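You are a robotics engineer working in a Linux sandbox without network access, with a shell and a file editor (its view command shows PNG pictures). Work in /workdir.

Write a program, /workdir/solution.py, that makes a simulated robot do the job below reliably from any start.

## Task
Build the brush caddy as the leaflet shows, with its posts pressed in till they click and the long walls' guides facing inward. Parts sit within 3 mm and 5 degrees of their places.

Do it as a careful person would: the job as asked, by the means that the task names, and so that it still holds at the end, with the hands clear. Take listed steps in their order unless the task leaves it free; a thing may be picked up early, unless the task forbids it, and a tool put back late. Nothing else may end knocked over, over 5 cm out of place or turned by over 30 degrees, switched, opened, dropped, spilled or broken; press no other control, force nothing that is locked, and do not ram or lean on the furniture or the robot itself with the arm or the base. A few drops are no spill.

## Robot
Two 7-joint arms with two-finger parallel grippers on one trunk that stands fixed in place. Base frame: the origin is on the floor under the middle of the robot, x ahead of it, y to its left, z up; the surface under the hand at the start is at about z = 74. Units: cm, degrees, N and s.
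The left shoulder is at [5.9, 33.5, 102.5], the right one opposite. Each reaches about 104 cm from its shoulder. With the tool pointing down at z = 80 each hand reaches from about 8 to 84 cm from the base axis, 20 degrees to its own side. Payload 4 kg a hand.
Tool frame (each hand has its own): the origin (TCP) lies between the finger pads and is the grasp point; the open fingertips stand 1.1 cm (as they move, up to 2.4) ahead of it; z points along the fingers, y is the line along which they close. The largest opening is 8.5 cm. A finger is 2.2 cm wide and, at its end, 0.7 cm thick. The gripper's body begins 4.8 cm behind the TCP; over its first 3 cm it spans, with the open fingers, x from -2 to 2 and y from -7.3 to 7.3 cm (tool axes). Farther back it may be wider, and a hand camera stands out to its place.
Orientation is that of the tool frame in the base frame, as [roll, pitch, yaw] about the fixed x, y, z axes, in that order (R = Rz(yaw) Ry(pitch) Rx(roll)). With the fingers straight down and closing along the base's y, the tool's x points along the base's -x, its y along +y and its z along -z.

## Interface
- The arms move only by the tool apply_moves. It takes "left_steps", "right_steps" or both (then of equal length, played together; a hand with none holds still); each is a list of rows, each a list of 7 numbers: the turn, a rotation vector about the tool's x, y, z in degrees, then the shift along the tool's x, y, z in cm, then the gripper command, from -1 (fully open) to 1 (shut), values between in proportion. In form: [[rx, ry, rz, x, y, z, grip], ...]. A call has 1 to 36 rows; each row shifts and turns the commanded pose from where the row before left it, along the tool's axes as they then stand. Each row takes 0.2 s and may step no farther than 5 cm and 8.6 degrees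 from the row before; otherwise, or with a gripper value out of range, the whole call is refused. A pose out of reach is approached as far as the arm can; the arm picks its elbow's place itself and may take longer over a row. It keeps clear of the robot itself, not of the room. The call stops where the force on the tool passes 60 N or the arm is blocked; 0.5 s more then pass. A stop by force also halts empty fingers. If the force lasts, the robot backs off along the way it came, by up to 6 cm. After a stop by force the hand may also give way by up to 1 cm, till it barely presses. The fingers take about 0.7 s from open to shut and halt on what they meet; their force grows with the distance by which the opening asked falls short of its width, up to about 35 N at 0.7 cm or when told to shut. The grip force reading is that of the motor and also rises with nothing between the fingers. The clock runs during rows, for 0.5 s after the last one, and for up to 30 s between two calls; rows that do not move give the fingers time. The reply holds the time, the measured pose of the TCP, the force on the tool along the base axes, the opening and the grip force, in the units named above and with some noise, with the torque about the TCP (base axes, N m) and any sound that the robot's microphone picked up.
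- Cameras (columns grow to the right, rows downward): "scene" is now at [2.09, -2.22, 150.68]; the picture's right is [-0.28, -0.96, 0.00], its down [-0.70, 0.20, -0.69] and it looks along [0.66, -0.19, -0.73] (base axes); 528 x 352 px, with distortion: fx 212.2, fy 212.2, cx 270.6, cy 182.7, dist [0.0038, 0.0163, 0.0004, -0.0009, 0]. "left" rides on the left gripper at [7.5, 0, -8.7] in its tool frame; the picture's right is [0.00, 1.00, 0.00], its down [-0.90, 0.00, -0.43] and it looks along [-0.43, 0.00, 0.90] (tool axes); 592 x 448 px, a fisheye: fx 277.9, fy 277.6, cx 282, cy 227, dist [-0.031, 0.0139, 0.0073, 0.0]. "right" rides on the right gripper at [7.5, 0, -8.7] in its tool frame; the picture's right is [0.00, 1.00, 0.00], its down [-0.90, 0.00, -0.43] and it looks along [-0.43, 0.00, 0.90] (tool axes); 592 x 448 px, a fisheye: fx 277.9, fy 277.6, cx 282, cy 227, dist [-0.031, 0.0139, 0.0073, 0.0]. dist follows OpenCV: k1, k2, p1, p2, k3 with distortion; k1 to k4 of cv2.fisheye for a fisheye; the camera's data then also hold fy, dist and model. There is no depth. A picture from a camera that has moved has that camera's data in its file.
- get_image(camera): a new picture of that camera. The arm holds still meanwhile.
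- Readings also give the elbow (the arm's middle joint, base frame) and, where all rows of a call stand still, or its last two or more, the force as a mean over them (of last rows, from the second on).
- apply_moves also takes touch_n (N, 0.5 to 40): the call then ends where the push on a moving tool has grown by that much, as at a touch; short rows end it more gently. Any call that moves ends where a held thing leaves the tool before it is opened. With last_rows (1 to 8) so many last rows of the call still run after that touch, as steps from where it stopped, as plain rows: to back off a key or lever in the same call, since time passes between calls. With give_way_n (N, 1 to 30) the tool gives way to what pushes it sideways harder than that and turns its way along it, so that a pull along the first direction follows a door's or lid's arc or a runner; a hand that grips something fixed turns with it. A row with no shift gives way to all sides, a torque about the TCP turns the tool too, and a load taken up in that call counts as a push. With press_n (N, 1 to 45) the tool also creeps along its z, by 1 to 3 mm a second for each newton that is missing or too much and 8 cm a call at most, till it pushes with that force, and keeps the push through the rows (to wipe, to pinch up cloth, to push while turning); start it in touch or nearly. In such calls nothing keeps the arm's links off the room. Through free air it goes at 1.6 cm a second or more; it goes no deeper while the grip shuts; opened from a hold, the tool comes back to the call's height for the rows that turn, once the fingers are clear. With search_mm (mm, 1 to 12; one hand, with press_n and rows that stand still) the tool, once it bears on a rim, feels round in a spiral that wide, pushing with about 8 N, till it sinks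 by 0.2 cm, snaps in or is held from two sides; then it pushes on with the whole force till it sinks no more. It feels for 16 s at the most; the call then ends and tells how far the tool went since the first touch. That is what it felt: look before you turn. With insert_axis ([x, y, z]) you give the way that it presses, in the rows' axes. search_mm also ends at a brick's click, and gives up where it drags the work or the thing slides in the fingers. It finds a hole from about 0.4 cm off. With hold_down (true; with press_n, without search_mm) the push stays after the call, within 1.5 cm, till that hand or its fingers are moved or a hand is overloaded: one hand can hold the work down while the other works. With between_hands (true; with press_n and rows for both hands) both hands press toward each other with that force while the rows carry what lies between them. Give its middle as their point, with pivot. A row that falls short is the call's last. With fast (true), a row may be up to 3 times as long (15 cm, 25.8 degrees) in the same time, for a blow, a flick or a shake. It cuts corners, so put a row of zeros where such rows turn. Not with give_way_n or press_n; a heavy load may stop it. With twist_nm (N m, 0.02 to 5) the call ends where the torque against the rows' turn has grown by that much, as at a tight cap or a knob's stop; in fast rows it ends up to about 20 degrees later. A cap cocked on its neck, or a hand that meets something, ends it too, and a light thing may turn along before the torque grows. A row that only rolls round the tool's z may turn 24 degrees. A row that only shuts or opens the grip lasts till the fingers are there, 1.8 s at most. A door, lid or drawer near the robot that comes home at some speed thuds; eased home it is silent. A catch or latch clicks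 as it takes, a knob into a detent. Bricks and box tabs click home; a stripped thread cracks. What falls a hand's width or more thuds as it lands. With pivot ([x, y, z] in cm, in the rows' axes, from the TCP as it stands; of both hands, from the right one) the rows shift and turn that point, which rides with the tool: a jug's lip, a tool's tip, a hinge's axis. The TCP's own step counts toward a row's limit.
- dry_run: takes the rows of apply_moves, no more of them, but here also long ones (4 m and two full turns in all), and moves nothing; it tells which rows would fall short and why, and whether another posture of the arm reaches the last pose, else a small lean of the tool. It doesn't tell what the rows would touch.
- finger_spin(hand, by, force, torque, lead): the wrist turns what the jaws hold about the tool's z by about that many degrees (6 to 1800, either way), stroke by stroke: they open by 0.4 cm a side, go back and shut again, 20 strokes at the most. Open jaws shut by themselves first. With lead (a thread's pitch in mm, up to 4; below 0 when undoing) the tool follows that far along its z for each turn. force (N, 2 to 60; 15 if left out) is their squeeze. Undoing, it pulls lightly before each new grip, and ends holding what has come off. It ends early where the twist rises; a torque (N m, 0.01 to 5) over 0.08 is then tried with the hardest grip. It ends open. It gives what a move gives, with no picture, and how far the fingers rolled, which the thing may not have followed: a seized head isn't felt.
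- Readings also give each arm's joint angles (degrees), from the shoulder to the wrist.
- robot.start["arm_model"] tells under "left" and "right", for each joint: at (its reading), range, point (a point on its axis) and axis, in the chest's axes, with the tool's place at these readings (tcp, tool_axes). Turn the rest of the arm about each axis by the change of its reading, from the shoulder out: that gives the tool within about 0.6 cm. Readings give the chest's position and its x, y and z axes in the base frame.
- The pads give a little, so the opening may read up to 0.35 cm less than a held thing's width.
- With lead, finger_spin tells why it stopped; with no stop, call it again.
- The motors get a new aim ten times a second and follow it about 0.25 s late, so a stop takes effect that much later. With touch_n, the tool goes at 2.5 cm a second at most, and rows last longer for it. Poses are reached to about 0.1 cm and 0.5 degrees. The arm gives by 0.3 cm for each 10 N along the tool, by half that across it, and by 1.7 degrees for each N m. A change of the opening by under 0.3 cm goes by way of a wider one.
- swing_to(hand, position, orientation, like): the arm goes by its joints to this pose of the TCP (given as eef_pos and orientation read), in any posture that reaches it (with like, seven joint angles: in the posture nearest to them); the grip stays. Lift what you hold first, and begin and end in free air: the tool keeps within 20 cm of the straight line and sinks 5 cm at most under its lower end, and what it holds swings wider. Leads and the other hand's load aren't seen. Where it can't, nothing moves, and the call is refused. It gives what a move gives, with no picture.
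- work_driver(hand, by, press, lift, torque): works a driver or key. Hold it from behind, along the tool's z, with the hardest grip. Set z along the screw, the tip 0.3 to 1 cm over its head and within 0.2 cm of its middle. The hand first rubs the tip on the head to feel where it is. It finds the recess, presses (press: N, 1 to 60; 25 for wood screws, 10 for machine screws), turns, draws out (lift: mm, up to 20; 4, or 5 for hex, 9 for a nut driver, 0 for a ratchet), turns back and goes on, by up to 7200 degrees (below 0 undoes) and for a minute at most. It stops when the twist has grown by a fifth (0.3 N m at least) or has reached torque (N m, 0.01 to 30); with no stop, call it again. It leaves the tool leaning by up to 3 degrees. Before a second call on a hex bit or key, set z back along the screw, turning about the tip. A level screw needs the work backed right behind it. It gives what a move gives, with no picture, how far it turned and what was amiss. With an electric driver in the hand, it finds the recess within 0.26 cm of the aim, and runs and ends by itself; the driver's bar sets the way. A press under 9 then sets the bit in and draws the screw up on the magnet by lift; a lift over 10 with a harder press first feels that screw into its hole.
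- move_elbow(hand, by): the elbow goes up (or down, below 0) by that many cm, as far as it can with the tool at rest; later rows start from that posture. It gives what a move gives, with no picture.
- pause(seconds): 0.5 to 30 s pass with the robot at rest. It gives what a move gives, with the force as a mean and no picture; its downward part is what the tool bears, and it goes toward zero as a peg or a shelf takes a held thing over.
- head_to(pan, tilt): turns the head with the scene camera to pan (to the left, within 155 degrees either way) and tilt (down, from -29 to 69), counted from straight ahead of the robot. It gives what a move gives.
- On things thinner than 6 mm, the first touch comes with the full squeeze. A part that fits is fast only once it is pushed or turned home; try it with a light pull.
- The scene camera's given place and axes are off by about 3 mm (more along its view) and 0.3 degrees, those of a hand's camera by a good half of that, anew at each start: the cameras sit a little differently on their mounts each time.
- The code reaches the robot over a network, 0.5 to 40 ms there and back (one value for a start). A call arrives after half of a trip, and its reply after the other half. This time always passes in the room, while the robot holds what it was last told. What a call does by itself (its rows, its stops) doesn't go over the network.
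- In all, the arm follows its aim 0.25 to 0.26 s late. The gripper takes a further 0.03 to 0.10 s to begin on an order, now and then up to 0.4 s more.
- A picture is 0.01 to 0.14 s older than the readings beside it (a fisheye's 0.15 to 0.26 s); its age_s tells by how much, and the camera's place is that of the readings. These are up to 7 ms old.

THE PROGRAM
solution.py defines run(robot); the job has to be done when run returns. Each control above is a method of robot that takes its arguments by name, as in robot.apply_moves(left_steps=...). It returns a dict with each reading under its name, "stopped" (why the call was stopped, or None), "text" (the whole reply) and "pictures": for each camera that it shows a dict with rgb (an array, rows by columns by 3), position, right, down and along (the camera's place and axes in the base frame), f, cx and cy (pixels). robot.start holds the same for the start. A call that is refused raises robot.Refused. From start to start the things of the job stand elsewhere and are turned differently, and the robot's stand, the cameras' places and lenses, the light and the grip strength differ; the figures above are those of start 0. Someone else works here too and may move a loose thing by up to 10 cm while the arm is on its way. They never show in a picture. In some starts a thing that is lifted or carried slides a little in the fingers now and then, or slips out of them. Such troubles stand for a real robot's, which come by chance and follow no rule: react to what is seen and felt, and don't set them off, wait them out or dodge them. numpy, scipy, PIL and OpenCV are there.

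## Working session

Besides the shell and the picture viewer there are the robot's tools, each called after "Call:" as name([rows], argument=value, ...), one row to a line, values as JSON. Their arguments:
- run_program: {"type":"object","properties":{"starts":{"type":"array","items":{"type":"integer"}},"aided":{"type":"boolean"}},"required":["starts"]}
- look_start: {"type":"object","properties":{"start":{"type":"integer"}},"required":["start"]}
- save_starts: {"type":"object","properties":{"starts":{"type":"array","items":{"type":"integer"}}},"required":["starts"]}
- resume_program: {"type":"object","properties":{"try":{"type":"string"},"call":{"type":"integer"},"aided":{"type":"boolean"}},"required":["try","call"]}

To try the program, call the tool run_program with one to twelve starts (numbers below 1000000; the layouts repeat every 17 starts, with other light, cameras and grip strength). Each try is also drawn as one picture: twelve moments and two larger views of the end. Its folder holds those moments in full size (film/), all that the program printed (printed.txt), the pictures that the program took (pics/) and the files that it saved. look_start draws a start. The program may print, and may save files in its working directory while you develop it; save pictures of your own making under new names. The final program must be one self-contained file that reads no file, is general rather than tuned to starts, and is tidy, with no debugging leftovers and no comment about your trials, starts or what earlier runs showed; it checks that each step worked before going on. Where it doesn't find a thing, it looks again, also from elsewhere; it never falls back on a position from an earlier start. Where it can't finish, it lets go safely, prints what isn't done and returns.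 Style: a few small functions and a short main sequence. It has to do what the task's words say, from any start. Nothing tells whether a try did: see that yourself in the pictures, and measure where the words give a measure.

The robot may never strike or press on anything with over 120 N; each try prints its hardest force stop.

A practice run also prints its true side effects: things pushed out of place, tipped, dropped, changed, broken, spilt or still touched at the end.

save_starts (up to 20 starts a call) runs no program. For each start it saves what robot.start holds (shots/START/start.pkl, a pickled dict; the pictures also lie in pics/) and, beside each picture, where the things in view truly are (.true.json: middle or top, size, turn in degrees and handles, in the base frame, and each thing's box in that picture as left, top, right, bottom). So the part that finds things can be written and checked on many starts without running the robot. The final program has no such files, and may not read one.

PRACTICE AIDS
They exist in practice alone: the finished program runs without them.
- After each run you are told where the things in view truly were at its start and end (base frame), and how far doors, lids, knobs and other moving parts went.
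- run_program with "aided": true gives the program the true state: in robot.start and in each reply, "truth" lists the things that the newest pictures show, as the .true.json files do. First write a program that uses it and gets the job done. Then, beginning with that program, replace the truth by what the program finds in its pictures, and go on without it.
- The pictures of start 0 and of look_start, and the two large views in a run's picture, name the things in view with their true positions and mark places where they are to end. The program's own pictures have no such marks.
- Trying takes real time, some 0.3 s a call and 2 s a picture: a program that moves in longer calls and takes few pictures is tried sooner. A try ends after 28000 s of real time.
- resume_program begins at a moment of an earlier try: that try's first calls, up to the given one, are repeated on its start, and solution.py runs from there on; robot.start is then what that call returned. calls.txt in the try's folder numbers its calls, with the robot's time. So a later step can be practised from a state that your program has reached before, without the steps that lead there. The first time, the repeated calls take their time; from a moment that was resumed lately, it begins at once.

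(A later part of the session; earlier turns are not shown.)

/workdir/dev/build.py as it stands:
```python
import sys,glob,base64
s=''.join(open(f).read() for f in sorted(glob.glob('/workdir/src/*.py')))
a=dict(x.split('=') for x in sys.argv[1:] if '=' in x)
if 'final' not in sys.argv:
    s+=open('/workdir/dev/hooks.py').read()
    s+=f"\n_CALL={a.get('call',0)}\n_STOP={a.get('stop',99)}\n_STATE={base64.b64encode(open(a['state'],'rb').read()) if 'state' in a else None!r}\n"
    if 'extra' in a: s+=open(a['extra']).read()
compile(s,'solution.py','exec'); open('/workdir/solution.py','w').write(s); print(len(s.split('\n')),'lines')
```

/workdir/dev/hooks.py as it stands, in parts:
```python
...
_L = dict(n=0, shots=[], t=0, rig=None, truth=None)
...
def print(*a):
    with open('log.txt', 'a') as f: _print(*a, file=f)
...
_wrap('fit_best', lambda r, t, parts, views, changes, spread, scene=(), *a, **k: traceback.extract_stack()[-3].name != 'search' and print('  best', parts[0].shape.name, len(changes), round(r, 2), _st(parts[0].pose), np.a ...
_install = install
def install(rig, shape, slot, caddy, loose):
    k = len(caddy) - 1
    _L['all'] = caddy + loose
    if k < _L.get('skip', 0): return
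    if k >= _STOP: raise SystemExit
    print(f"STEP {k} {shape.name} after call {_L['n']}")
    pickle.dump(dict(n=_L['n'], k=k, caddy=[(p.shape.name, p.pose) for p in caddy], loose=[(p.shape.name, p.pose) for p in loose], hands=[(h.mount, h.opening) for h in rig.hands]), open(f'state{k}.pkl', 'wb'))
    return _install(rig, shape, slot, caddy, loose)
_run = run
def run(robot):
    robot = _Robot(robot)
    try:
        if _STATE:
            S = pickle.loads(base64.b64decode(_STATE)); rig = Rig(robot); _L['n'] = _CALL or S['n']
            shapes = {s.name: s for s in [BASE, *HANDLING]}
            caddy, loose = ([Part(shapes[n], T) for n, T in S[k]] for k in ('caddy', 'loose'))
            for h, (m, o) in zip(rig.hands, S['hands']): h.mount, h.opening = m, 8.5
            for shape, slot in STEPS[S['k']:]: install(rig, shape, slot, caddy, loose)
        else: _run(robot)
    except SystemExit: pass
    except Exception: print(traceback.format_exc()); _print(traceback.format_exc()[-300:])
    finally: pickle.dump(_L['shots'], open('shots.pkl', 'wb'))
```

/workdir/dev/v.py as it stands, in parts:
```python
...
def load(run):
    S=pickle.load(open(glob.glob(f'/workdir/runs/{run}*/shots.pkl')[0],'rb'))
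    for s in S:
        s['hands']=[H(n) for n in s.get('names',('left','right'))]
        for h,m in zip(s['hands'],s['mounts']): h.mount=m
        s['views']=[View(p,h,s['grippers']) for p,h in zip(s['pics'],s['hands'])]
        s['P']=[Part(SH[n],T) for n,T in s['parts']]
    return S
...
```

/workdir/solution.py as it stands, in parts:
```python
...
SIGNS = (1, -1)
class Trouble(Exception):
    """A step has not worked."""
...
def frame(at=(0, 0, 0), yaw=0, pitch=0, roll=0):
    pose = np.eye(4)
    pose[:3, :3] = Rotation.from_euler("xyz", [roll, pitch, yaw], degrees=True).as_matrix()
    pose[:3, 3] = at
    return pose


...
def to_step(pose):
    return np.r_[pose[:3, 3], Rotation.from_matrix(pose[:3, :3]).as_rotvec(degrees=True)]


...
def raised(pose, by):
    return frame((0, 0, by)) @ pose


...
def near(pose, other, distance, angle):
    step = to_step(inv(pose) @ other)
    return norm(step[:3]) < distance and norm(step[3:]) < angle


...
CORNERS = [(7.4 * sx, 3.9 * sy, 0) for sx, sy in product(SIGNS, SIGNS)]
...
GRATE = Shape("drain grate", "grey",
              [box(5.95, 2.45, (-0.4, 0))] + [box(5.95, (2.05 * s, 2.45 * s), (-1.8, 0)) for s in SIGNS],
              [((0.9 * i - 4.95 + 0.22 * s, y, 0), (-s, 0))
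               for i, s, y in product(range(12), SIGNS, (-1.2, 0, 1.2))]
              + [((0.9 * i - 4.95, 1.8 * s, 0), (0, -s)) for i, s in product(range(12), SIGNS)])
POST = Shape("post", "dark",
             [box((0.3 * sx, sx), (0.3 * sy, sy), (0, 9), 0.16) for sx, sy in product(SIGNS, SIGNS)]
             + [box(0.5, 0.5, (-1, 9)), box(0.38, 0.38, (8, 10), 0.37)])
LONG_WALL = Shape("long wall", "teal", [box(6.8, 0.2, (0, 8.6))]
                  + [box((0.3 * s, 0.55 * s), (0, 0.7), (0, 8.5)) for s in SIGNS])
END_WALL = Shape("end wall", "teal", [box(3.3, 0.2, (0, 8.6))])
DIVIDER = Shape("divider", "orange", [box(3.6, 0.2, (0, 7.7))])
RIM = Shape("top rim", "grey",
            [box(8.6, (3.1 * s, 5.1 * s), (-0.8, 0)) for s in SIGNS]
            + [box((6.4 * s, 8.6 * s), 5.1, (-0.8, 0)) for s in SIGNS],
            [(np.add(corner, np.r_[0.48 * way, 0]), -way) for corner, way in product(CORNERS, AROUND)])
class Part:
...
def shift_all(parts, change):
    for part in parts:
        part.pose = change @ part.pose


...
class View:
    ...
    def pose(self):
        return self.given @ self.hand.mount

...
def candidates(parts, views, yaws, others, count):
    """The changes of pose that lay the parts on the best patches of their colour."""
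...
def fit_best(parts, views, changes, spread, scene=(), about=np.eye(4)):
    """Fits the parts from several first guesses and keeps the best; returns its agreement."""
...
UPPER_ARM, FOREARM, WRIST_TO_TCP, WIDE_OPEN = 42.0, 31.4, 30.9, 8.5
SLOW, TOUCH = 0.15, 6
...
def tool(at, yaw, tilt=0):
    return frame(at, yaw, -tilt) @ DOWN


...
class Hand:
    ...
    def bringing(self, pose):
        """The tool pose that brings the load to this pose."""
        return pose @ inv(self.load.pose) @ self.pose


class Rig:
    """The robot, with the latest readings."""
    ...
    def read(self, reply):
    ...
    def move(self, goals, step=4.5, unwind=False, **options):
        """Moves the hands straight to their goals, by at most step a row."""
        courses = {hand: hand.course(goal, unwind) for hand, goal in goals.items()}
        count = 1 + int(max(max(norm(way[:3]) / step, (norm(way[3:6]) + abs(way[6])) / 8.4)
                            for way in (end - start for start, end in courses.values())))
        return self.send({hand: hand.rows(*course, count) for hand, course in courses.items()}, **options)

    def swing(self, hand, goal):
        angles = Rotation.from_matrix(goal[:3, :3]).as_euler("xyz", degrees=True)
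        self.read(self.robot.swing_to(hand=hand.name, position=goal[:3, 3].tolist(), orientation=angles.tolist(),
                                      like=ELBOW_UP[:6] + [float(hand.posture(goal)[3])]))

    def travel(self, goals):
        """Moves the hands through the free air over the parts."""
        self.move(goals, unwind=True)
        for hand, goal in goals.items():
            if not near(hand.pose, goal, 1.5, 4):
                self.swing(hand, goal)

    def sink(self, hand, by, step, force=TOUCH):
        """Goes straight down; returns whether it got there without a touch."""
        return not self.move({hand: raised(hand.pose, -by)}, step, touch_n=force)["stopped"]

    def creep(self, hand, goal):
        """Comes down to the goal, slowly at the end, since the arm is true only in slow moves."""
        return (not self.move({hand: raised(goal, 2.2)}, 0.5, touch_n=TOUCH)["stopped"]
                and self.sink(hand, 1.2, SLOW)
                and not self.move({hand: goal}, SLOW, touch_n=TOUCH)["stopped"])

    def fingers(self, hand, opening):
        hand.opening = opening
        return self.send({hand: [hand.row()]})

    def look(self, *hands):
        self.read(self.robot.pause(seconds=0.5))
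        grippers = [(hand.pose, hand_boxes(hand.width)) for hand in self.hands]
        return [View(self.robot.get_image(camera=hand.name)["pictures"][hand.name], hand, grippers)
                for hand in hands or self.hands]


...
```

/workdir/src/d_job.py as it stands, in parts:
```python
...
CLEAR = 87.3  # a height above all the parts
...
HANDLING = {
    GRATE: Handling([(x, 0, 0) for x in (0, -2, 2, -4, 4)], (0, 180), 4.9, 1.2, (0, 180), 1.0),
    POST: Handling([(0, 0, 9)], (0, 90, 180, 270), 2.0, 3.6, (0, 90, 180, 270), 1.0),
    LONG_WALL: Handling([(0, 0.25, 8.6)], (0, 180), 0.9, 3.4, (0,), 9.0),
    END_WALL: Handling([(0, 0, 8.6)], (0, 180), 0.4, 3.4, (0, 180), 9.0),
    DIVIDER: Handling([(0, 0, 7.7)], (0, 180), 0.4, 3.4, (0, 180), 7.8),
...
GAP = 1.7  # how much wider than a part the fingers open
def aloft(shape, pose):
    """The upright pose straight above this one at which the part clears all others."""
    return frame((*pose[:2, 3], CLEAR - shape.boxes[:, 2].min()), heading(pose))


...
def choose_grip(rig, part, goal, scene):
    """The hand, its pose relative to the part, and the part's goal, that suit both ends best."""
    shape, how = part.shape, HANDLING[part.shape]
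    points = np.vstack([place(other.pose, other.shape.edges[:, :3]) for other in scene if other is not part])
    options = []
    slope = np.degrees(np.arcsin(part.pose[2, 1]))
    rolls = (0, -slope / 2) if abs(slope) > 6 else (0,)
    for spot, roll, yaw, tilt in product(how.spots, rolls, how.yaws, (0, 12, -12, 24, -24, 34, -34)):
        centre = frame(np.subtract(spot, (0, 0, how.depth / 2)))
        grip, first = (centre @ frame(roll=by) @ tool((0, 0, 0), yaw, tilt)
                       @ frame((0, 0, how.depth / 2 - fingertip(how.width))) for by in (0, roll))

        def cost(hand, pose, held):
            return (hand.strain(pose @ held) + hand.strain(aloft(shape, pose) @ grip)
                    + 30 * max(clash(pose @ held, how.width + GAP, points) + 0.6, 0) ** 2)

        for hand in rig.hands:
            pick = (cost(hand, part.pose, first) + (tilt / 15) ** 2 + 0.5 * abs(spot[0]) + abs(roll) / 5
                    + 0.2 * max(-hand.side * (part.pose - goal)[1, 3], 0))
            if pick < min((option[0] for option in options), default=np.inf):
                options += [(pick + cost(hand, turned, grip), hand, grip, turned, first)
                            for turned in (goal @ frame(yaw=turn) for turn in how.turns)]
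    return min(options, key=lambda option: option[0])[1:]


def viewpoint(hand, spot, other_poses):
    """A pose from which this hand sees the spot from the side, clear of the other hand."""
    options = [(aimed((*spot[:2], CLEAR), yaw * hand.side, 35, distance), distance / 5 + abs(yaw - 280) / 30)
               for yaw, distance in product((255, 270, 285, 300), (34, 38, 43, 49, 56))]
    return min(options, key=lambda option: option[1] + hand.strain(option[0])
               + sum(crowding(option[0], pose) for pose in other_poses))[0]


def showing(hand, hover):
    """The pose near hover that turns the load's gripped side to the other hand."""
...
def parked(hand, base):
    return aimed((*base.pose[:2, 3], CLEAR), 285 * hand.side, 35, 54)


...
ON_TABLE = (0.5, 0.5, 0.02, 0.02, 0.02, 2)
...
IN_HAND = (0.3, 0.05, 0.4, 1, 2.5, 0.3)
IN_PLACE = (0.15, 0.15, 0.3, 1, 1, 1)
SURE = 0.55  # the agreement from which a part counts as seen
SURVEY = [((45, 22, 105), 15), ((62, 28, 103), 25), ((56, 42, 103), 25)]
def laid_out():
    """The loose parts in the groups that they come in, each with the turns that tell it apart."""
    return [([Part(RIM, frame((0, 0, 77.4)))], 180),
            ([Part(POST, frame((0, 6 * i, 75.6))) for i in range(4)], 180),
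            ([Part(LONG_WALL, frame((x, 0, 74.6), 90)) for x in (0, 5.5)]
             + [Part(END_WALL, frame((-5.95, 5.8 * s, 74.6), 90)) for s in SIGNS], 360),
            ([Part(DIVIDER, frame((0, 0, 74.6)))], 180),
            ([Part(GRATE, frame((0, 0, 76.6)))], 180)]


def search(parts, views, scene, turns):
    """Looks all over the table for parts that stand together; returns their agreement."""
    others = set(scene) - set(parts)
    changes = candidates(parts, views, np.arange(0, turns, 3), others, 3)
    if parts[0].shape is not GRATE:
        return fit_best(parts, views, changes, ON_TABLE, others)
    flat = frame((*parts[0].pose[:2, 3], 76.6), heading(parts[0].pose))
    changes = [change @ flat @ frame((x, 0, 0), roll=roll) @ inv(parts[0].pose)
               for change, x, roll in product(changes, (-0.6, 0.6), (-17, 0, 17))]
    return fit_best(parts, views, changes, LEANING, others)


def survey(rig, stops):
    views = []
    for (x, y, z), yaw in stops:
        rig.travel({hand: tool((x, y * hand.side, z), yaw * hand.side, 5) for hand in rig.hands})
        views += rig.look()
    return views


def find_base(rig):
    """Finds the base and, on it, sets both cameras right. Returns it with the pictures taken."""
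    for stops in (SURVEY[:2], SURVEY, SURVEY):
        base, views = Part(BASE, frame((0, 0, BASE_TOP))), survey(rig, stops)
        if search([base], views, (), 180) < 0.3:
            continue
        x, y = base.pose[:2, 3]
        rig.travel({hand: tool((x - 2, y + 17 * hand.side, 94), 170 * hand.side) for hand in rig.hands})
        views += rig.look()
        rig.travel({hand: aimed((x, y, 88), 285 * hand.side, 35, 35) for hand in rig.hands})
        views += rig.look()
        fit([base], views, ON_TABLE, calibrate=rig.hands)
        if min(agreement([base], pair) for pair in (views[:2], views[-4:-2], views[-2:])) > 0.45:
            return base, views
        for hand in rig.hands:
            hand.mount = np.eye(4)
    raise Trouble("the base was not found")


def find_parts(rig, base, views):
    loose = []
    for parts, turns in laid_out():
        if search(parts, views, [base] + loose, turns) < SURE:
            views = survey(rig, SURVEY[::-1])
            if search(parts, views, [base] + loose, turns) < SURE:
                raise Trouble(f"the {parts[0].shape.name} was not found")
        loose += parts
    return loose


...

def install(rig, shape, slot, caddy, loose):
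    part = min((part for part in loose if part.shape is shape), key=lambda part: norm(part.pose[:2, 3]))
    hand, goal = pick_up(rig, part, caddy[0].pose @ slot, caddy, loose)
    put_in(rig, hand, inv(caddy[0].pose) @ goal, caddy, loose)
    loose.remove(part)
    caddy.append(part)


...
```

```bash
cd /workdir && awk '/STEP 3/,/STEP 4/' runs/014_start5/log.txt | cut -c1-150 | sed -E 's/ +/ /g' | sed -n 12,60p; python3 - <<'E'
import json,glob
f=glob.glob('/workdir/shots/5/pics/*scene*.true.json')[0]
d=json.load(open(f))
for t in (d if isinstance(d,list) else d.get('things',d)): print({k:v for k,v in t.items() if k!='box'})
E
```

```text
 #105 t181.2 apply [4] r [65.31, -30.1, 96.08] F[0.2, 0.4, -1.5] w1.98 
 #106 t184.2 apply [11, 11] l [46.27, 7.62, 101.07] F[0.5, -0.1, -0.5] w8.54 r [50.95, -10.3, 96.37] F[0.5, -0.2, -0.8] w1.98 
 look 14 (#109)
 best post 5 0.82 [ 51.08 -10.38 88.44 -0.4 0.4 109.37] [0.78 0.74] 0.6
 best base 1 0.79 [ 52.16 -1.97 75.55 -0. 0. 109.63] [0.77 0.79] 0.6
 #110 t187.2 apply [1] r [50.9, -10.26, 96.13] F[0.5, -0.7, 0.0] w1.98 
 #111 t191.6 apply [19] {'touch_n': 6} r [50.86, -10.15, 86.59] F[0.1, -0.1, -1.3] w1.98 
 #112 t193.9 apply [9] {'touch_n': 6} r [50.93, -10.03, 85.66] F[-0.3, -0.1, -0.5] w1.98 
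 #113 t195.8 apply [7] {'touch_n': 6} r [50.94, -10.32, 84.78] F[-0.5, 0.1, -0.8] w1.98 
at entry [-0.12 0.03 1.34 0.1 0.2 0.14] [ 0. 0.01 -0.02]
 #114 t197.7 apply [8] {'touch_n': 6} r [50.96, -10.37, 84.41] F[-0.3, -0.5, -0.3] w1.98 stopped in row 7 (right hand): the force on the tool change
entered [-0.18 0.03 0.97 0.1 0.2 0.14] [0. 0. 0.]
down [-0.18 0.03 0.97 0.1 0.2 0.14] [0. 0. 0.]
 #115 t199.6 apply [6] r [50.88, -10.26, 96.01] F[0.1, 0.4, -0.3] w1.98 
 #116 t200.4 apply [1, 1] l [46.19, 7.45, 101.25] F[0.1, 0.2, -0.8] w8.54 r [50.84, -10.28, 96.21] F[-0.7, -0.1, -0.3] w1.98 
 look 15 (#119)
 best post 5 0.84 [ 50.9 -10.25 88.22 -0.22 -0.52 109.74] [0.76 0.79] 0.4
 best base 1 0.8 [ 52.16 -1.95 75.55 -0.01 0. 109.71] [0.79 0.8 ] 0.3
 #120 t202.9 apply [1] r [50.94, -10.14, 96.26] F[-0.6, -0.2, 0.3] w1.98 
 #121 t207.3 apply [19] {'touch_n': 6} r [50.91, -10.47, 86.86] F[0.1, 0.0, -1.1] w1.98 
 #122 t209.6 apply [9] {'touch_n': 6} r [50.92, -10.35, 85.84] F[0.2, 0.0, -0.8] w1.98 
 #123 t211.7 apply [8] {'touch_n': 6} r [50.98, -10.17, 84.7] F[-0.1, -0.7, -0.3] w1.98 
at entry [-0.01 -0.06 1.2 -0.01 -0.02 0.03] [-0.03 0. -0.03]
 #124 t213.4 apply [8] {'touch_n': 6} r [50.95, -10.19, 84.4] F[-0.1, -0.8, 0.2] w1.98 stopped in row 6 (right hand): the force on the tool changed 
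entered [-0.02 -0.02 0.9 -0.01 -0.02 0.03] [ 0.03 0.01 -0.01]
down [-0.02 -0.02 0.9 -0.01 -0.02 0.03] [ 0.03 0.01 -0.01]
 #125 t215.1 apply [6] r [50.94, -10.08, 96.31] F[0.7, -0.4, -0.7] w1.98 
 #126 t215.9 apply [1, 1] l [46.19, 7.47, 101.12] F[0.1, 0.0, -0.2] w8.54 r [50.95, -10.19, 96.24] F[-0.1, 0.5, 0.5] w1.98 
 look 16 (#129)
 best post 5 0.85 [ 50.99 -10.21 88.34 -0.02 -0.18 109.71] [0.78 0.79] 0.4
 best base 1 0.8 [ 52.13 -1.94 75.56 -0.01 0. 109.64] [0.78 0.8 ] 0.4
 #130 t218.5 apply [1] r [50.86, -10.18, 96.25] F[0.2, -0.1, 0.3] w1.98 
 #131 t222.9 apply [19] {'touch_n': 6} r [50.84, -10.11, 86.82] F[-0.7, 0.6, -1.1] w1.98 
 #132 t225.2 apply [9] {'touch_n': 6} r [50.91, -10.02, 85.71] F[0.8, -0.5, -1.0] w1.98 
 #133 t227.1 apply [7] {'touch_n': 6} r [50.86, -10.08, 84.83] F[0.0, -0.6, -0.1] w1.98 
at entry [ 0. 0. 1.36 -0.01 -0.19 0.06] [ 0. 0.01 -0.02]
 #134 t229.2 apply [8] {'touch_n': 6} r [50.87, -10.18, 83.65] F[-1.3, 0.0, 1.1] w1.98 
entered [-0.1 -0. 0.18 -0.21 -0.19 0.06] [ 0.06 0.04 -0.01]
down [-0.1 -0. 0.18 -0.21 -0.19 0.06] [ 0.06 0.04 -0.01]
 #135 t231.0 apply [9] {'touch_n': 10} r [50.84, -10.16, 83.53] F[-0.5, -0.3, 1.0] w1.98 stopped in row 6 (right hand): the force on the tool change
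 #136 t231.9 apply [1] r [50.84, -10.16, 83.54] F[0.7, -0.3, -0.4] w3.74 
 #137 t233.2 apply [4] r [50.77, -10.15, 88.16] F[-0.3, -0.3, 0.5] w3.74 
 #138 t235.2 apply [4] r [50.88, -9.92, 98.4] F[-0.4, 0.7, -0.8] w8.53 
 look 17 (#141)
 best base 1 0.82 [ 52.21 -1.95 75.55 -0.01 0. 110.06] [0.79 0.83] 0.5
 best post 2 0.84 [ 50.92 -10.25 75.65 0.31 0.31 109.69] [0.78 0.79] 0.2
placed 0.84 [ 0.05 0.16 0.1 0.32 0.3 -0.37]
STEP 4 post after call 141
{'name': 'caddy base', 'centre': [51.9, -1.9, 74.8], 'size': [18.0, 11.0, 1.6], 'yaw': -70.0, 'tilt': 0, 'foot_top_z': [74.0, 75.6]}
{'name': 'drain grate', 'centre': [49.5, -7.3, 76.5], 'size': [11.9, 4.9, 1.8], 'yaw': -13.0, 'tilt': 0, 'foot_top_z': [75.6, 77.4]}
{'name': 'long wall panel', 'centre': [63.4, 28.2, 78.9], 'size': [13.6, 0.9, 8.6], 'yaw': -87.0, 'tilt': 0, 'foot_top_z': [74.6, 83.2]}
{'name': 'end wall panel', 'centre': [51.9, 33.4, 78.9], 'size': [6.6, 0.4, 8.6], 'yaw': -87.0, 'tilt': 0, 'foot_top_z': [74.6, 83.2]}
{'name': 'long wall panel', 'centre': [57.9, 27.9, 78.9], 'size': [13.6, 0.9, 8.6], 'yaw': -87.0, 'tilt': 0, 'foot_top_z': [74.6, 83.2]}
{'name': 'end wall panel', 'centre': [52.5, 21.8, 78.9], 'size': [6.6, 0.4, 8.6], 'yaw': -87.0, 'tilt': 0, 'foot_top_z': [74.6, 83.2]}
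{'name': 'dividing panel', 'centre': [45.7, 27.2, 78.4], 'size': [7.2, 0.4, 7.7], 'yaw': -87.0, 'tilt': 0, 'foot_top_z': [74.6, 82.3]}
{'name': 'top rim', 'centre': [56.5, -30.4, 77.0], 'size': [17.2, 10.2, 0.8], 'yaw': -69.0, 'tilt': 0, 'foot_top_z': [76.6, 77.4]}
{'name': 'corner post', 'centre': [60.9, -19.0, 80.2], 'size': [2.0, 2.0, 11.0], 'yaw': -69.0, 'tilt': 0, 'foot_top_z': [74.7, 85.6]}
{'name': 'corner post', 'centre': [63.1, -24.6, 80.2], 'size': [2.0, 2.0, 11.0], 'yaw': -69.0, 'tilt': 0, 'foot_top_z': [74.7, 85.6]}
{'name': 'corner post', 'centre': [65.3, -30.2, 80.2], 'size': [2.0, 2.0, 11.0], 'yaw': -69.0, 'tilt': 0, 'foot_top_z': [74.7, 85.6]}
{'name': 'corner post', 'centre': [67.4, -35.8, 80.2], 'size': [2.0, 2.0, 11.0], 'yaw': -69.0, 'tilt': 0, 'foot_top_z': [74.7, 85.6]}
{'name': 'panel rack', 'centre': [53.2, 27.7, 74.9], 'size': [25.0, 26.0, 1.8], 'yaw': -87.0, 'tilt': 0, 'foot_top_z': [74.0, 75.8]}
{'name': 'post block', 'centre': [54.8, -31.0, 75.3], 'size': [25.0, 26.0, 2.6], 'yaw': -69.0, 'tilt': 0, 'foot_top_z': [74.0, 76.6]}
{'name': 'red napkin', 'centre': [86.5, 33.9, 75.8], 'corners': [[78.6, 30.0, 76.4], [90.2, 25.3, 74.5], [96.4, 35.3, 75.9], [78.6, 41.1, 75.0]], 'top_z': 80.1}
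```

```bash
cd /workdir && awk '/STEP 0/,/STEP 1/' runs/014_start5/log.txt | cut -c1-150 | sed -E 's/ +/ /g' | sed -n 1,22p; for r in 014_start0 014_start5; do grep -E "best (drain grate|post|long wall|end wall|divider|top rim) 5" runs/$r/log.txt | awk '{printf "%s %s; ", $2, $0}' | sed -E 's/ +/ /g' | grep -oE "best [a-z ]+ 5 [0-9.]+ \[ ?[-0-9.]+ [-0-9.]+ [0-9.]+" | awk '{printf "%s %s, ", $2,$NF}'; echo; done; cat /tmp/j.py | head -40
```

```text
STEP 0 drain grate after call 18
 grip right [-0. 0. 0.92 0. -0. 0. ] [ 51.19 30.94 43.23 -56.14] [ 58.83 34.43 65.37 -111.96] 0.5
 #19 t57.1 apply [16, 16] l [42.76, 32.64, 111.04] F[0.5, -0.4, 0.3] w8.54 r [49.44, -7.3, 89.86] F[0.6, 0.0, 0.0] w6.65 
 look 4 (#21)
 best drain grate 1 0.91 [ 49.59 -7.38 77.37 -0.13 0.22 166.56] [0.91] 0.1
 #22 t59.2 apply [2] r [49.73, -7.27, 81.28] F[0.0, -0.2, 0.0] w6.65 
 #23 t60.1 apply [2] {'touch_n': 6} r [49.62, -7.52, 80.61] F[-0.6, -0.4, 0.8] w6.65 
 #24 t62.4 apply [9] {'touch_n': 6} r [49.64, -7.46, 79.4] F[0.1, 0.3, 0.8] w6.65 
 #25 t64.5 apply [8] {'touch_n': 6} r [49.57, -7.5, 78.38] F[-0.1, 0.5, -0.7] w6.65 
 #26 t66.0 apply [1] r [49.58, -7.48, 78.36] F[-0.2, 0.5, -0.1] w4.86 
 #27 t67.1 apply [3] r [49.58, -7.42, 80.81] F[-0.8, 0.2, 0.2] w4.86 
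 #28 t68.4 apply [4] r [49.42, -7.46, 90.19] F[-0.1, -0.5, -1.0] w4.86 
 #29 t70.5 apply [7, 7] l [46.98, 15.84, 101.31] F[-0.6, 0.3, -0.5] w8.54 r [52.13, -1.91, 89.86] F[-0.5, 0.3, 0.3] w4.86 
 look 5 (#32)
 best drain grate 5 0.76 [ 52.15 -1.84 88.3 0.37 -0.38 109.8 ] [0.7 0.8] 0.9
 best base 1 0.83 [ 51.98 -1.93 75.54 0. -0. 109.61] [0.83 0.61] 0.1
 #33 t73.3 apply [1] r [51.98, -1.9, 90.67] F[-0.6, 0.1, -0.6] w4.86 
 #34 t77.6 apply [19] {'touch_n': 6} r [51.92, -2.04, 81.26] F[0.8, -0.6, 0.1] w4.86 
 #35 t79.9 apply [9] {'touch_n': 6} r [51.97, -2.02, 80.17] F[0.6, 0.5, 0.3] w4.86 
 #36 t81.8 apply [7] {'touch_n': 6} r [51.97, -2.07, 79.1] F[0.1, -0.1, -0.5] w4.86 
at entry [-0.09 0.03 1.18 0.07 0.02 -0. ] [ 0.02 -0.01 0.04]
 #37 t84.4 apply [10] {'touch_n': 6} r [52.04, -2.09, 77.94] F[-0.8, 1.3, 3.2] w4.86 
drain 89.25, post 88.62, post 88.19, post 88.37, post 88.05, long 87.99, long 87.38, end 87.39, end 87.56, divider 86.82, top 87.92, 
drain 88.3, post 87.99, post 88.01, post 88.44, post 88.22, post 88.34, post 88.33, long 87.16, long 87.04, end 87.32, end 87.34, end 87.24, end 87.24, divider 87.51, top 88.07, top 87.97, 
import sys,json,glob,time; sys.path.insert(0,'/workdir')
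import numpy as np
exec(''.join(open(f).read() for f in sorted(glob.glob('/workdir/src/*.py'))))
np.set_printoptions(precision=0,suppress=True,linewidth=200)
import pickle
class R: pass
def world(s):
    T={}
    for f in glob.glob(f'/workdir/shots/{s}/pics/*.true.json'):
        for t in json.load(open(f))['things']:
            if 'size' in t: T[(t['name'],tuple(t['centre']))]=t
    P=[]
    for (n,c),t in T.items():
        m={'caddy base':(BASE,75.55),'drain grate':(GRATE,c[2]+.9),'corner post':(POST,75.6),'long wall panel':(LONG_WALL,74.6),'end wall panel':(END_WALL,74.6),'dividing panel':(DIVIDER,74.6),'top rim':(RIM,77.4)}.get(n)
        if m: P.append(Part(m[0],frame((c[0],c[1],m[1]),t['yaw']+180)))
    return [p for p in P if p.shape is BASE],[p for p in P if p.shape is not BASE]
for s in range(17):
    r=R(); r.start=pickle.load(open(f'/workdir/shots/{s}/start.pkl','rb')); rig=Rig(r)
    caddy,loose=world(s); out=[]; t0=time.time()
    for shape,slot in STEPS:
        c=[p for p in loose if p.shape is shape]
        if not c: out.append('-'); continue
        part=min(c,key=lambda p:norm(p.pose[:2,3]))
        h,g,goal=choose_grip(rig,part,caddy[0].pose@slot,caddy+loose)
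        pts=np.vstack([place(o.pose,o.shape.edges[:,:3]) for o in caddy+loose if o is not part])
        sn=max(h.strain(x@g) for x in(part.pose,goal,aloft(shape,part.pose),aloft(shape,goal)))
        cl=max(clash(x@g,HANDLING[shape].width+GAP,pts) for x in(part.pose,goal))
        o=rig.other(h); hv=aloft(shape,goal)@g; v=viewpoint(o,goal[:3,3],[hv,goal@g])
        cr=max(crowding(v,hv),crowding(v,goal@g),crowding(parked(o,caddy[0]),aloft(shape,part.pose)@g))
        out.append(f"{h.name[0]}{np.degrees(np.arccos(-g[2,2])):.0f}"+(f"s{sn:.0f}" if sn>2 else '')+(f"c{cl:.1f}" if cl>-.4 else '')+(f"x{cr:.0f}" if cr>2 else '')+(f"v{o.strain(v):.0f}" if o.strain(v)>2 else '')+(f"p{o.strain(parked(o,caddy[0])):.0f}" if o.strain(parked(o,caddy[0]))>2 else ''))
        part.pose=goal; loose.remove(part); caddy.append(part)
    print(s,*out,round(time.time()-t0))
```

```bash
cd /workdir && python3 - <<'E'
s=open('src/d_job.py').read()
s=s.replace("""centre = frame(np.subtract(spot, (0, 0, how.depth / 2)))""","""centre = frame(np.subtract(spot, (0, 0, how.depth / 2 - abs(tilt) / 60)))""")
i=s.index("def find_parts"); 
s=s[:i]+'''class Bench:
    """What stands on the table: the caddy as far as it is built, and the groups of loose parts."""

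    def __init__(self, base):
        self.base, self.caddy, self.groups = base, [base], laid_out()

    @property
    def loose(self):
        return [part for group in self.groups for part in group]

    @property
    def parts(self):
        return self.caddy + self.loose

    def regroup(self, part, group):
        """Takes the part out of its group and adds it to this one."""
        self.groups = [[other for other in old if other is not part] for old in self.groups if old != [part]]
        group.append(part)


def locate(parts, views, scene):
    """Measures parts that stand about where they were; returns whether they do."""
    trial = [Part(part.shape, part.pose) for part in parts]
    found = fit_best(trial, views, [np.eye(4)], ON_TABLE, set(scene) - set(parts)) > SURE
    if found:
        shift_all(parts, trial[0].pose @ inv(parts[0].pose))
    return found


def find_all(rig, groups, scene, views):
    """Searches the table for each group, in new pictures where these don't show it."""
    for parts in groups:
        if search(parts, views, scene) < SURE:
            views = survey(rig, SURVEY[::-1])
            if search(parts, views, scene) < SURE:
                raise Trouble(f"the {parts[0].shape.name} was not found")
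        scene = scene + parts


def take_stock(rig, bench):
    """Looks over the whole table again and finds whatever has moved."""
    views, held = survey(rig, SURVEY), [hand.load for hand in rig.hands]
    moved = [parts for parts in [bench.caddy] + bench.groups
             if parts[0] not in held and not locate(parts, views, bench.parts)]
    find_all(rig, moved, [part for part in bench.parts if not any(part in parts for parts in moved)], views)


# ---------------------------------------------------------------- the job

STEPS = ([(GRATE, frame((0, 0, 0.8)))]
         + [(POST, frame(corner)) for corner in CORNERS]
         + [(LONG_WALL, frame((0, -3.9 * s, 0), 90 - 90 * s)) for s in SIGNS]
         + [(END_WALL, frame((7.4 * s, 0, 0), 90)) for s in SIGNS]
         + [(DIVIDER, frame((0, 0, 0.8), 90)), (RIM, frame((0, 0, 9.8)))])
OFFSETS = [(0, 0), (0, 0), (0.12, 0), (-0.12, 0), (0, 0.12), (0, -0.12), (0, 0)]


def pick_up(rig, bench, part, slot):
    """Lifts the part; returns the hand and the slot, turned as suits this grip."""
    how = HANDLING[part.shape]
    hand, grip, goal, first = choose_grip(rig, part, bench.base.pose @ slot, bench.parts)
    hand.opening, other = how.width + GAP, rig.other(hand)
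    rig.travel({hand: aloft(part.shape, part.pose) @ grip, other: parked(other, bench.base)})
    if not locate([part], rig.look(hand), bench.parts):
        raise Trouble(f"the {part.shape.name} is not where it was")
    rig.move({hand: raised(part.pose @ first, how.depth + 2)})
    rig.creep(hand, part.pose @ first)
    rig.fingers(hand, 0)
    if abs(hand.width - how.width) > 0.4:
        let_go(rig, hand, part)
        raise Trouble(f"the {part.shape.name} was not gripped")
    bench.regroup(part, alone := [])
    bench.groups.append(alone)
    hand.load, part.pose = part, hand.pose @ inv(grip)
    rig.move({hand: raised(hand.pose, 2.5)}, step=1)
    rig.move({hand: hand.bringing(aloft(part.shape, part.pose))}, step=3)
    return hand, inv(bench.base.pose) @ goal


def let_go(rig, hand, part):
    """Opens the fingers and draws them up, clear of all parts."""
    how, hand.load = HANDLING[part.shape], None
    rig.fingers(hand, how.width + GAP)
    rig.move({hand: raised(hand.pose, how.depth + 1)}, step=1.5)
    hand.opening = WIDE_OPEN
    rig.move({hand: raised(hand.pose, max(CLEAR + 9 - hand.pose[2, 3], 0))}, step=3)


def measure_load(hand, views, scene):
    """Finds how the part sits in the fingers, where it may have slid."""
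    part = hand.load
    slides = [frame((0, 0, -by)) for by in (-0.7, 0, 1, 2, 3)]
    return fit_best([part], views, slides, IN_HAND, scene, inv(part.pose) @ hand.pose)


def take_aim(rig, bench, hand, slot):
    """Holds the part over its place while both cameras measure it and the caddy."""
    part, other, goal = hand.load, rig.other(hand), bench.base.pose @ slot
    hover = hand.bringing(aloft(part.shape, goal))
    shown = showing(hand, hover)
    rig.travel({hand: shown, other: viewpoint(other, goal[:3, 3], [shown, hover, hand.bringing(goal)])})
    views = rig.look()
    measure_load(hand, views, bench.parts)
    if not locate(bench.caddy, views, bench.parts):
        raise Trouble("the base is not where it was")
    rig.move({hand: hand.bringing(aloft(part.shape, bench.base.pose @ slot))})


def lower(rig, hand, goal):
    """Lowers the load into its place; returns whether it went in."""
    part, entry = hand.load, HANDLING[hand.load.shape].entry
    rig.sounds = ""
    free = rig.creep(hand, hand.bringing(raised(goal, entry + 0.3)))
    free = free and rig.sink(hand, 1.1 if part.shape is POST else 1.4, SLOW)
    if free and entry > 2:
        rig.sink(hand, part.pose[2, 3] - goal[2, 3] + 0.4, 0.4)
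    print("down", to_step(inv(goal) @ part.pose), hand.torque)
    inside = part.pose[2, 3] - goal[2, 3] < 0.7
    if part.shape is not POST:
        return inside
    for force in (10, 25):
        if inside and (force < 20 or "snap" not in rig.sounds):
            rig.sink(hand, 1.3, SLOW, force)
    return "snap" in rig.sounds


def put_in(rig, bench, hand, slot):
    """Sets the load into its slot, aiming afresh after each touch on the way."""
    part = hand.load
    for offset in OFFSETS:
        take_aim(rig, bench, hand, slot)
        hover = hand.pose
        if lower(rig, hand, bench.base.pose @ slot @ frame((*offset, 0))):
            return let_go(rig, hand, part)
        rig.move({hand: raised(hand.pose, hover[2, 3] - hand.pose[2, 3])}, step=2)
    raise Trouble(f"the {part.shape.name} does not go in")


def check_seat(rig, bench, part, slot):
    """Makes sure in new pictures that the part sits in its slot."""
    views = rig.look()
    locate(bench.caddy, views, bench.parts)
    part.pose = bench.base.pose @ slot
    share = fit_best([part], views, [np.eye(4), frame((0, 0, 0.8))], IN_PLACE, bench.parts)
    print("placed", round(share, 2), to_step(inv(bench.base.pose @ slot) @ part.pose))
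    if part.shape is not POST and (share < 0.4 or not near(part.pose, bench.base.pose @ slot, 0.35, 4)):
        raise Trouble(f"the {part.shape.name} does not sit right")
    part.pose = bench.base.pose @ slot
    bench.regroup(part, bench.caddy)


def install(rig, bench, shape, slot):
    part = min((part for part in bench.loose if part.shape is shape), key=lambda part: norm(part.pose[:2, 3]))
    hand = None
    for _ in range(4):
        try:
            if not (hand and hand.load):
                hand, slot = pick_up(rig, bench, part, slot)
            put_in(rig, bench, hand, slot)
            return check_seat(rig, bench, part, slot)
        except Trouble as trouble:
            print(f"Looking again: {trouble}.")
            take_stock(rig, bench)
    raise Trouble(f"the {shape.name} could not be set in")


def run(robot):
    rig = Rig(robot)
    for hand in rig.hands:
        (x, y, z), yaw = SURVEY[0]
        rig.swing(hand, tool((x, y * hand.side, z), yaw * hand.side, 5))
    base, views = find_base(rig)
    bench = Bench(base)
    find_all(rig, bench.groups, [base], views)
    for shape, slot in STEPS:
        install(rig, bench, shape, slot)
'''
s=s.replace('''    """The loose parts in the groups that they come in, each with the turns that tell it apart."""
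    return [([Part(RIM, frame((0, 0, 77.4)))], 180),
            ([Part(POST, frame((0, 6 * i, 75.6))) for i in range(4)], 180),
            ([Part(LONG_WALL, frame((x, 0, 74.6), 90)) for x in (0, 5.5)]
             + [Part(END_WALL, frame((-5.95, 5.8 * s, 74.6), 90)) for s in SIGNS], 360),
            ([Part(DIVIDER, frame((0, 0, 74.6)))], 180),
            ([Part(GRATE, frame((0, 0, 76.6)))], 180)]
''','''    """The loose parts in the groups that they come in."""
    return [[Part(RIM, frame((0, 0, 77.4)))],
            [Part(POST, frame((0, 6 * i, 75.6))) for i in range(4)],
            [Part(LONG_WALL, frame((x, 0, 74.6), 90)) for x in (0, 5.5)]
            + [Part(END_WALL, frame((-5.95, 5.8 * s, 74.6), 90)) for s in SIGNS],
            [Part(DIVIDER, frame((0, 0, 74.6)))],
            [Part(GRATE, frame((0, 0, 76.6)))]]
''')
s=s.replace("def search(parts, views, scene, turns):","def search(parts, views, scene):")
s=s.replace("""    changes = candidates(parts, views, np.arange(0, turns, 3), others, 3)
""","""    turns = 90 if parts[0].shape is not LONG_WALL else 180
    changes = candidates(parts, views, np.arange(-turns, turns, 3), others, 3)
""")
s=s.replace("search([base], views, (), 180)","search([base], views, ())")
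open('src/d_job.py','w').write(s)

h=open('dev/hooks.py').read()
i=h.index("_install = install"); j=h.index("_run = run")
h=h[:i]+'''_install = install
def install(rig, bench, shape, slot):
    k = len(bench.caddy) - 1
    _L['all'] = bench.parts
    if k >= _STOP: raise SystemExit
    print(f"STEP {k} {shape.name} after call {_L['n']}")
    pickle.dump(dict(n=_L['n'], k=k, caddy=[(p.shape.name, p.pose) for p in bench.caddy], groups=[[(p.shape.name, p.pose) for p in g] for g in bench.groups], hands=[(h.mount, h.opening) for h in rig.hands]), open(f'state{k}.pkl', 'wb'))
    return _install(rig, bench, shape, slot)
'''+h[j:]
h=h.replace("""            caddy, loose = ([Part(shapes[n], T) for n, T in S[k]] for k in ('caddy', 'loose'))
""","""            caddy, *groups = ([Part(shapes[n], T) for n, T in g] for g in [S['caddy']] + S['groups'])
            bench = Bench(caddy[0]); bench.caddy, bench.groups = caddy, groups
""").replace("install(rig, shape, slot, caddy, loose)\n        else","install(rig, bench, shape, slot)\n        else")
open('dev/hooks.py','w').write(h)
E
python3 dev/build.py && python3 -m pyflakes solution.py 2>/dev/null | head
```

```text
945 lines
```

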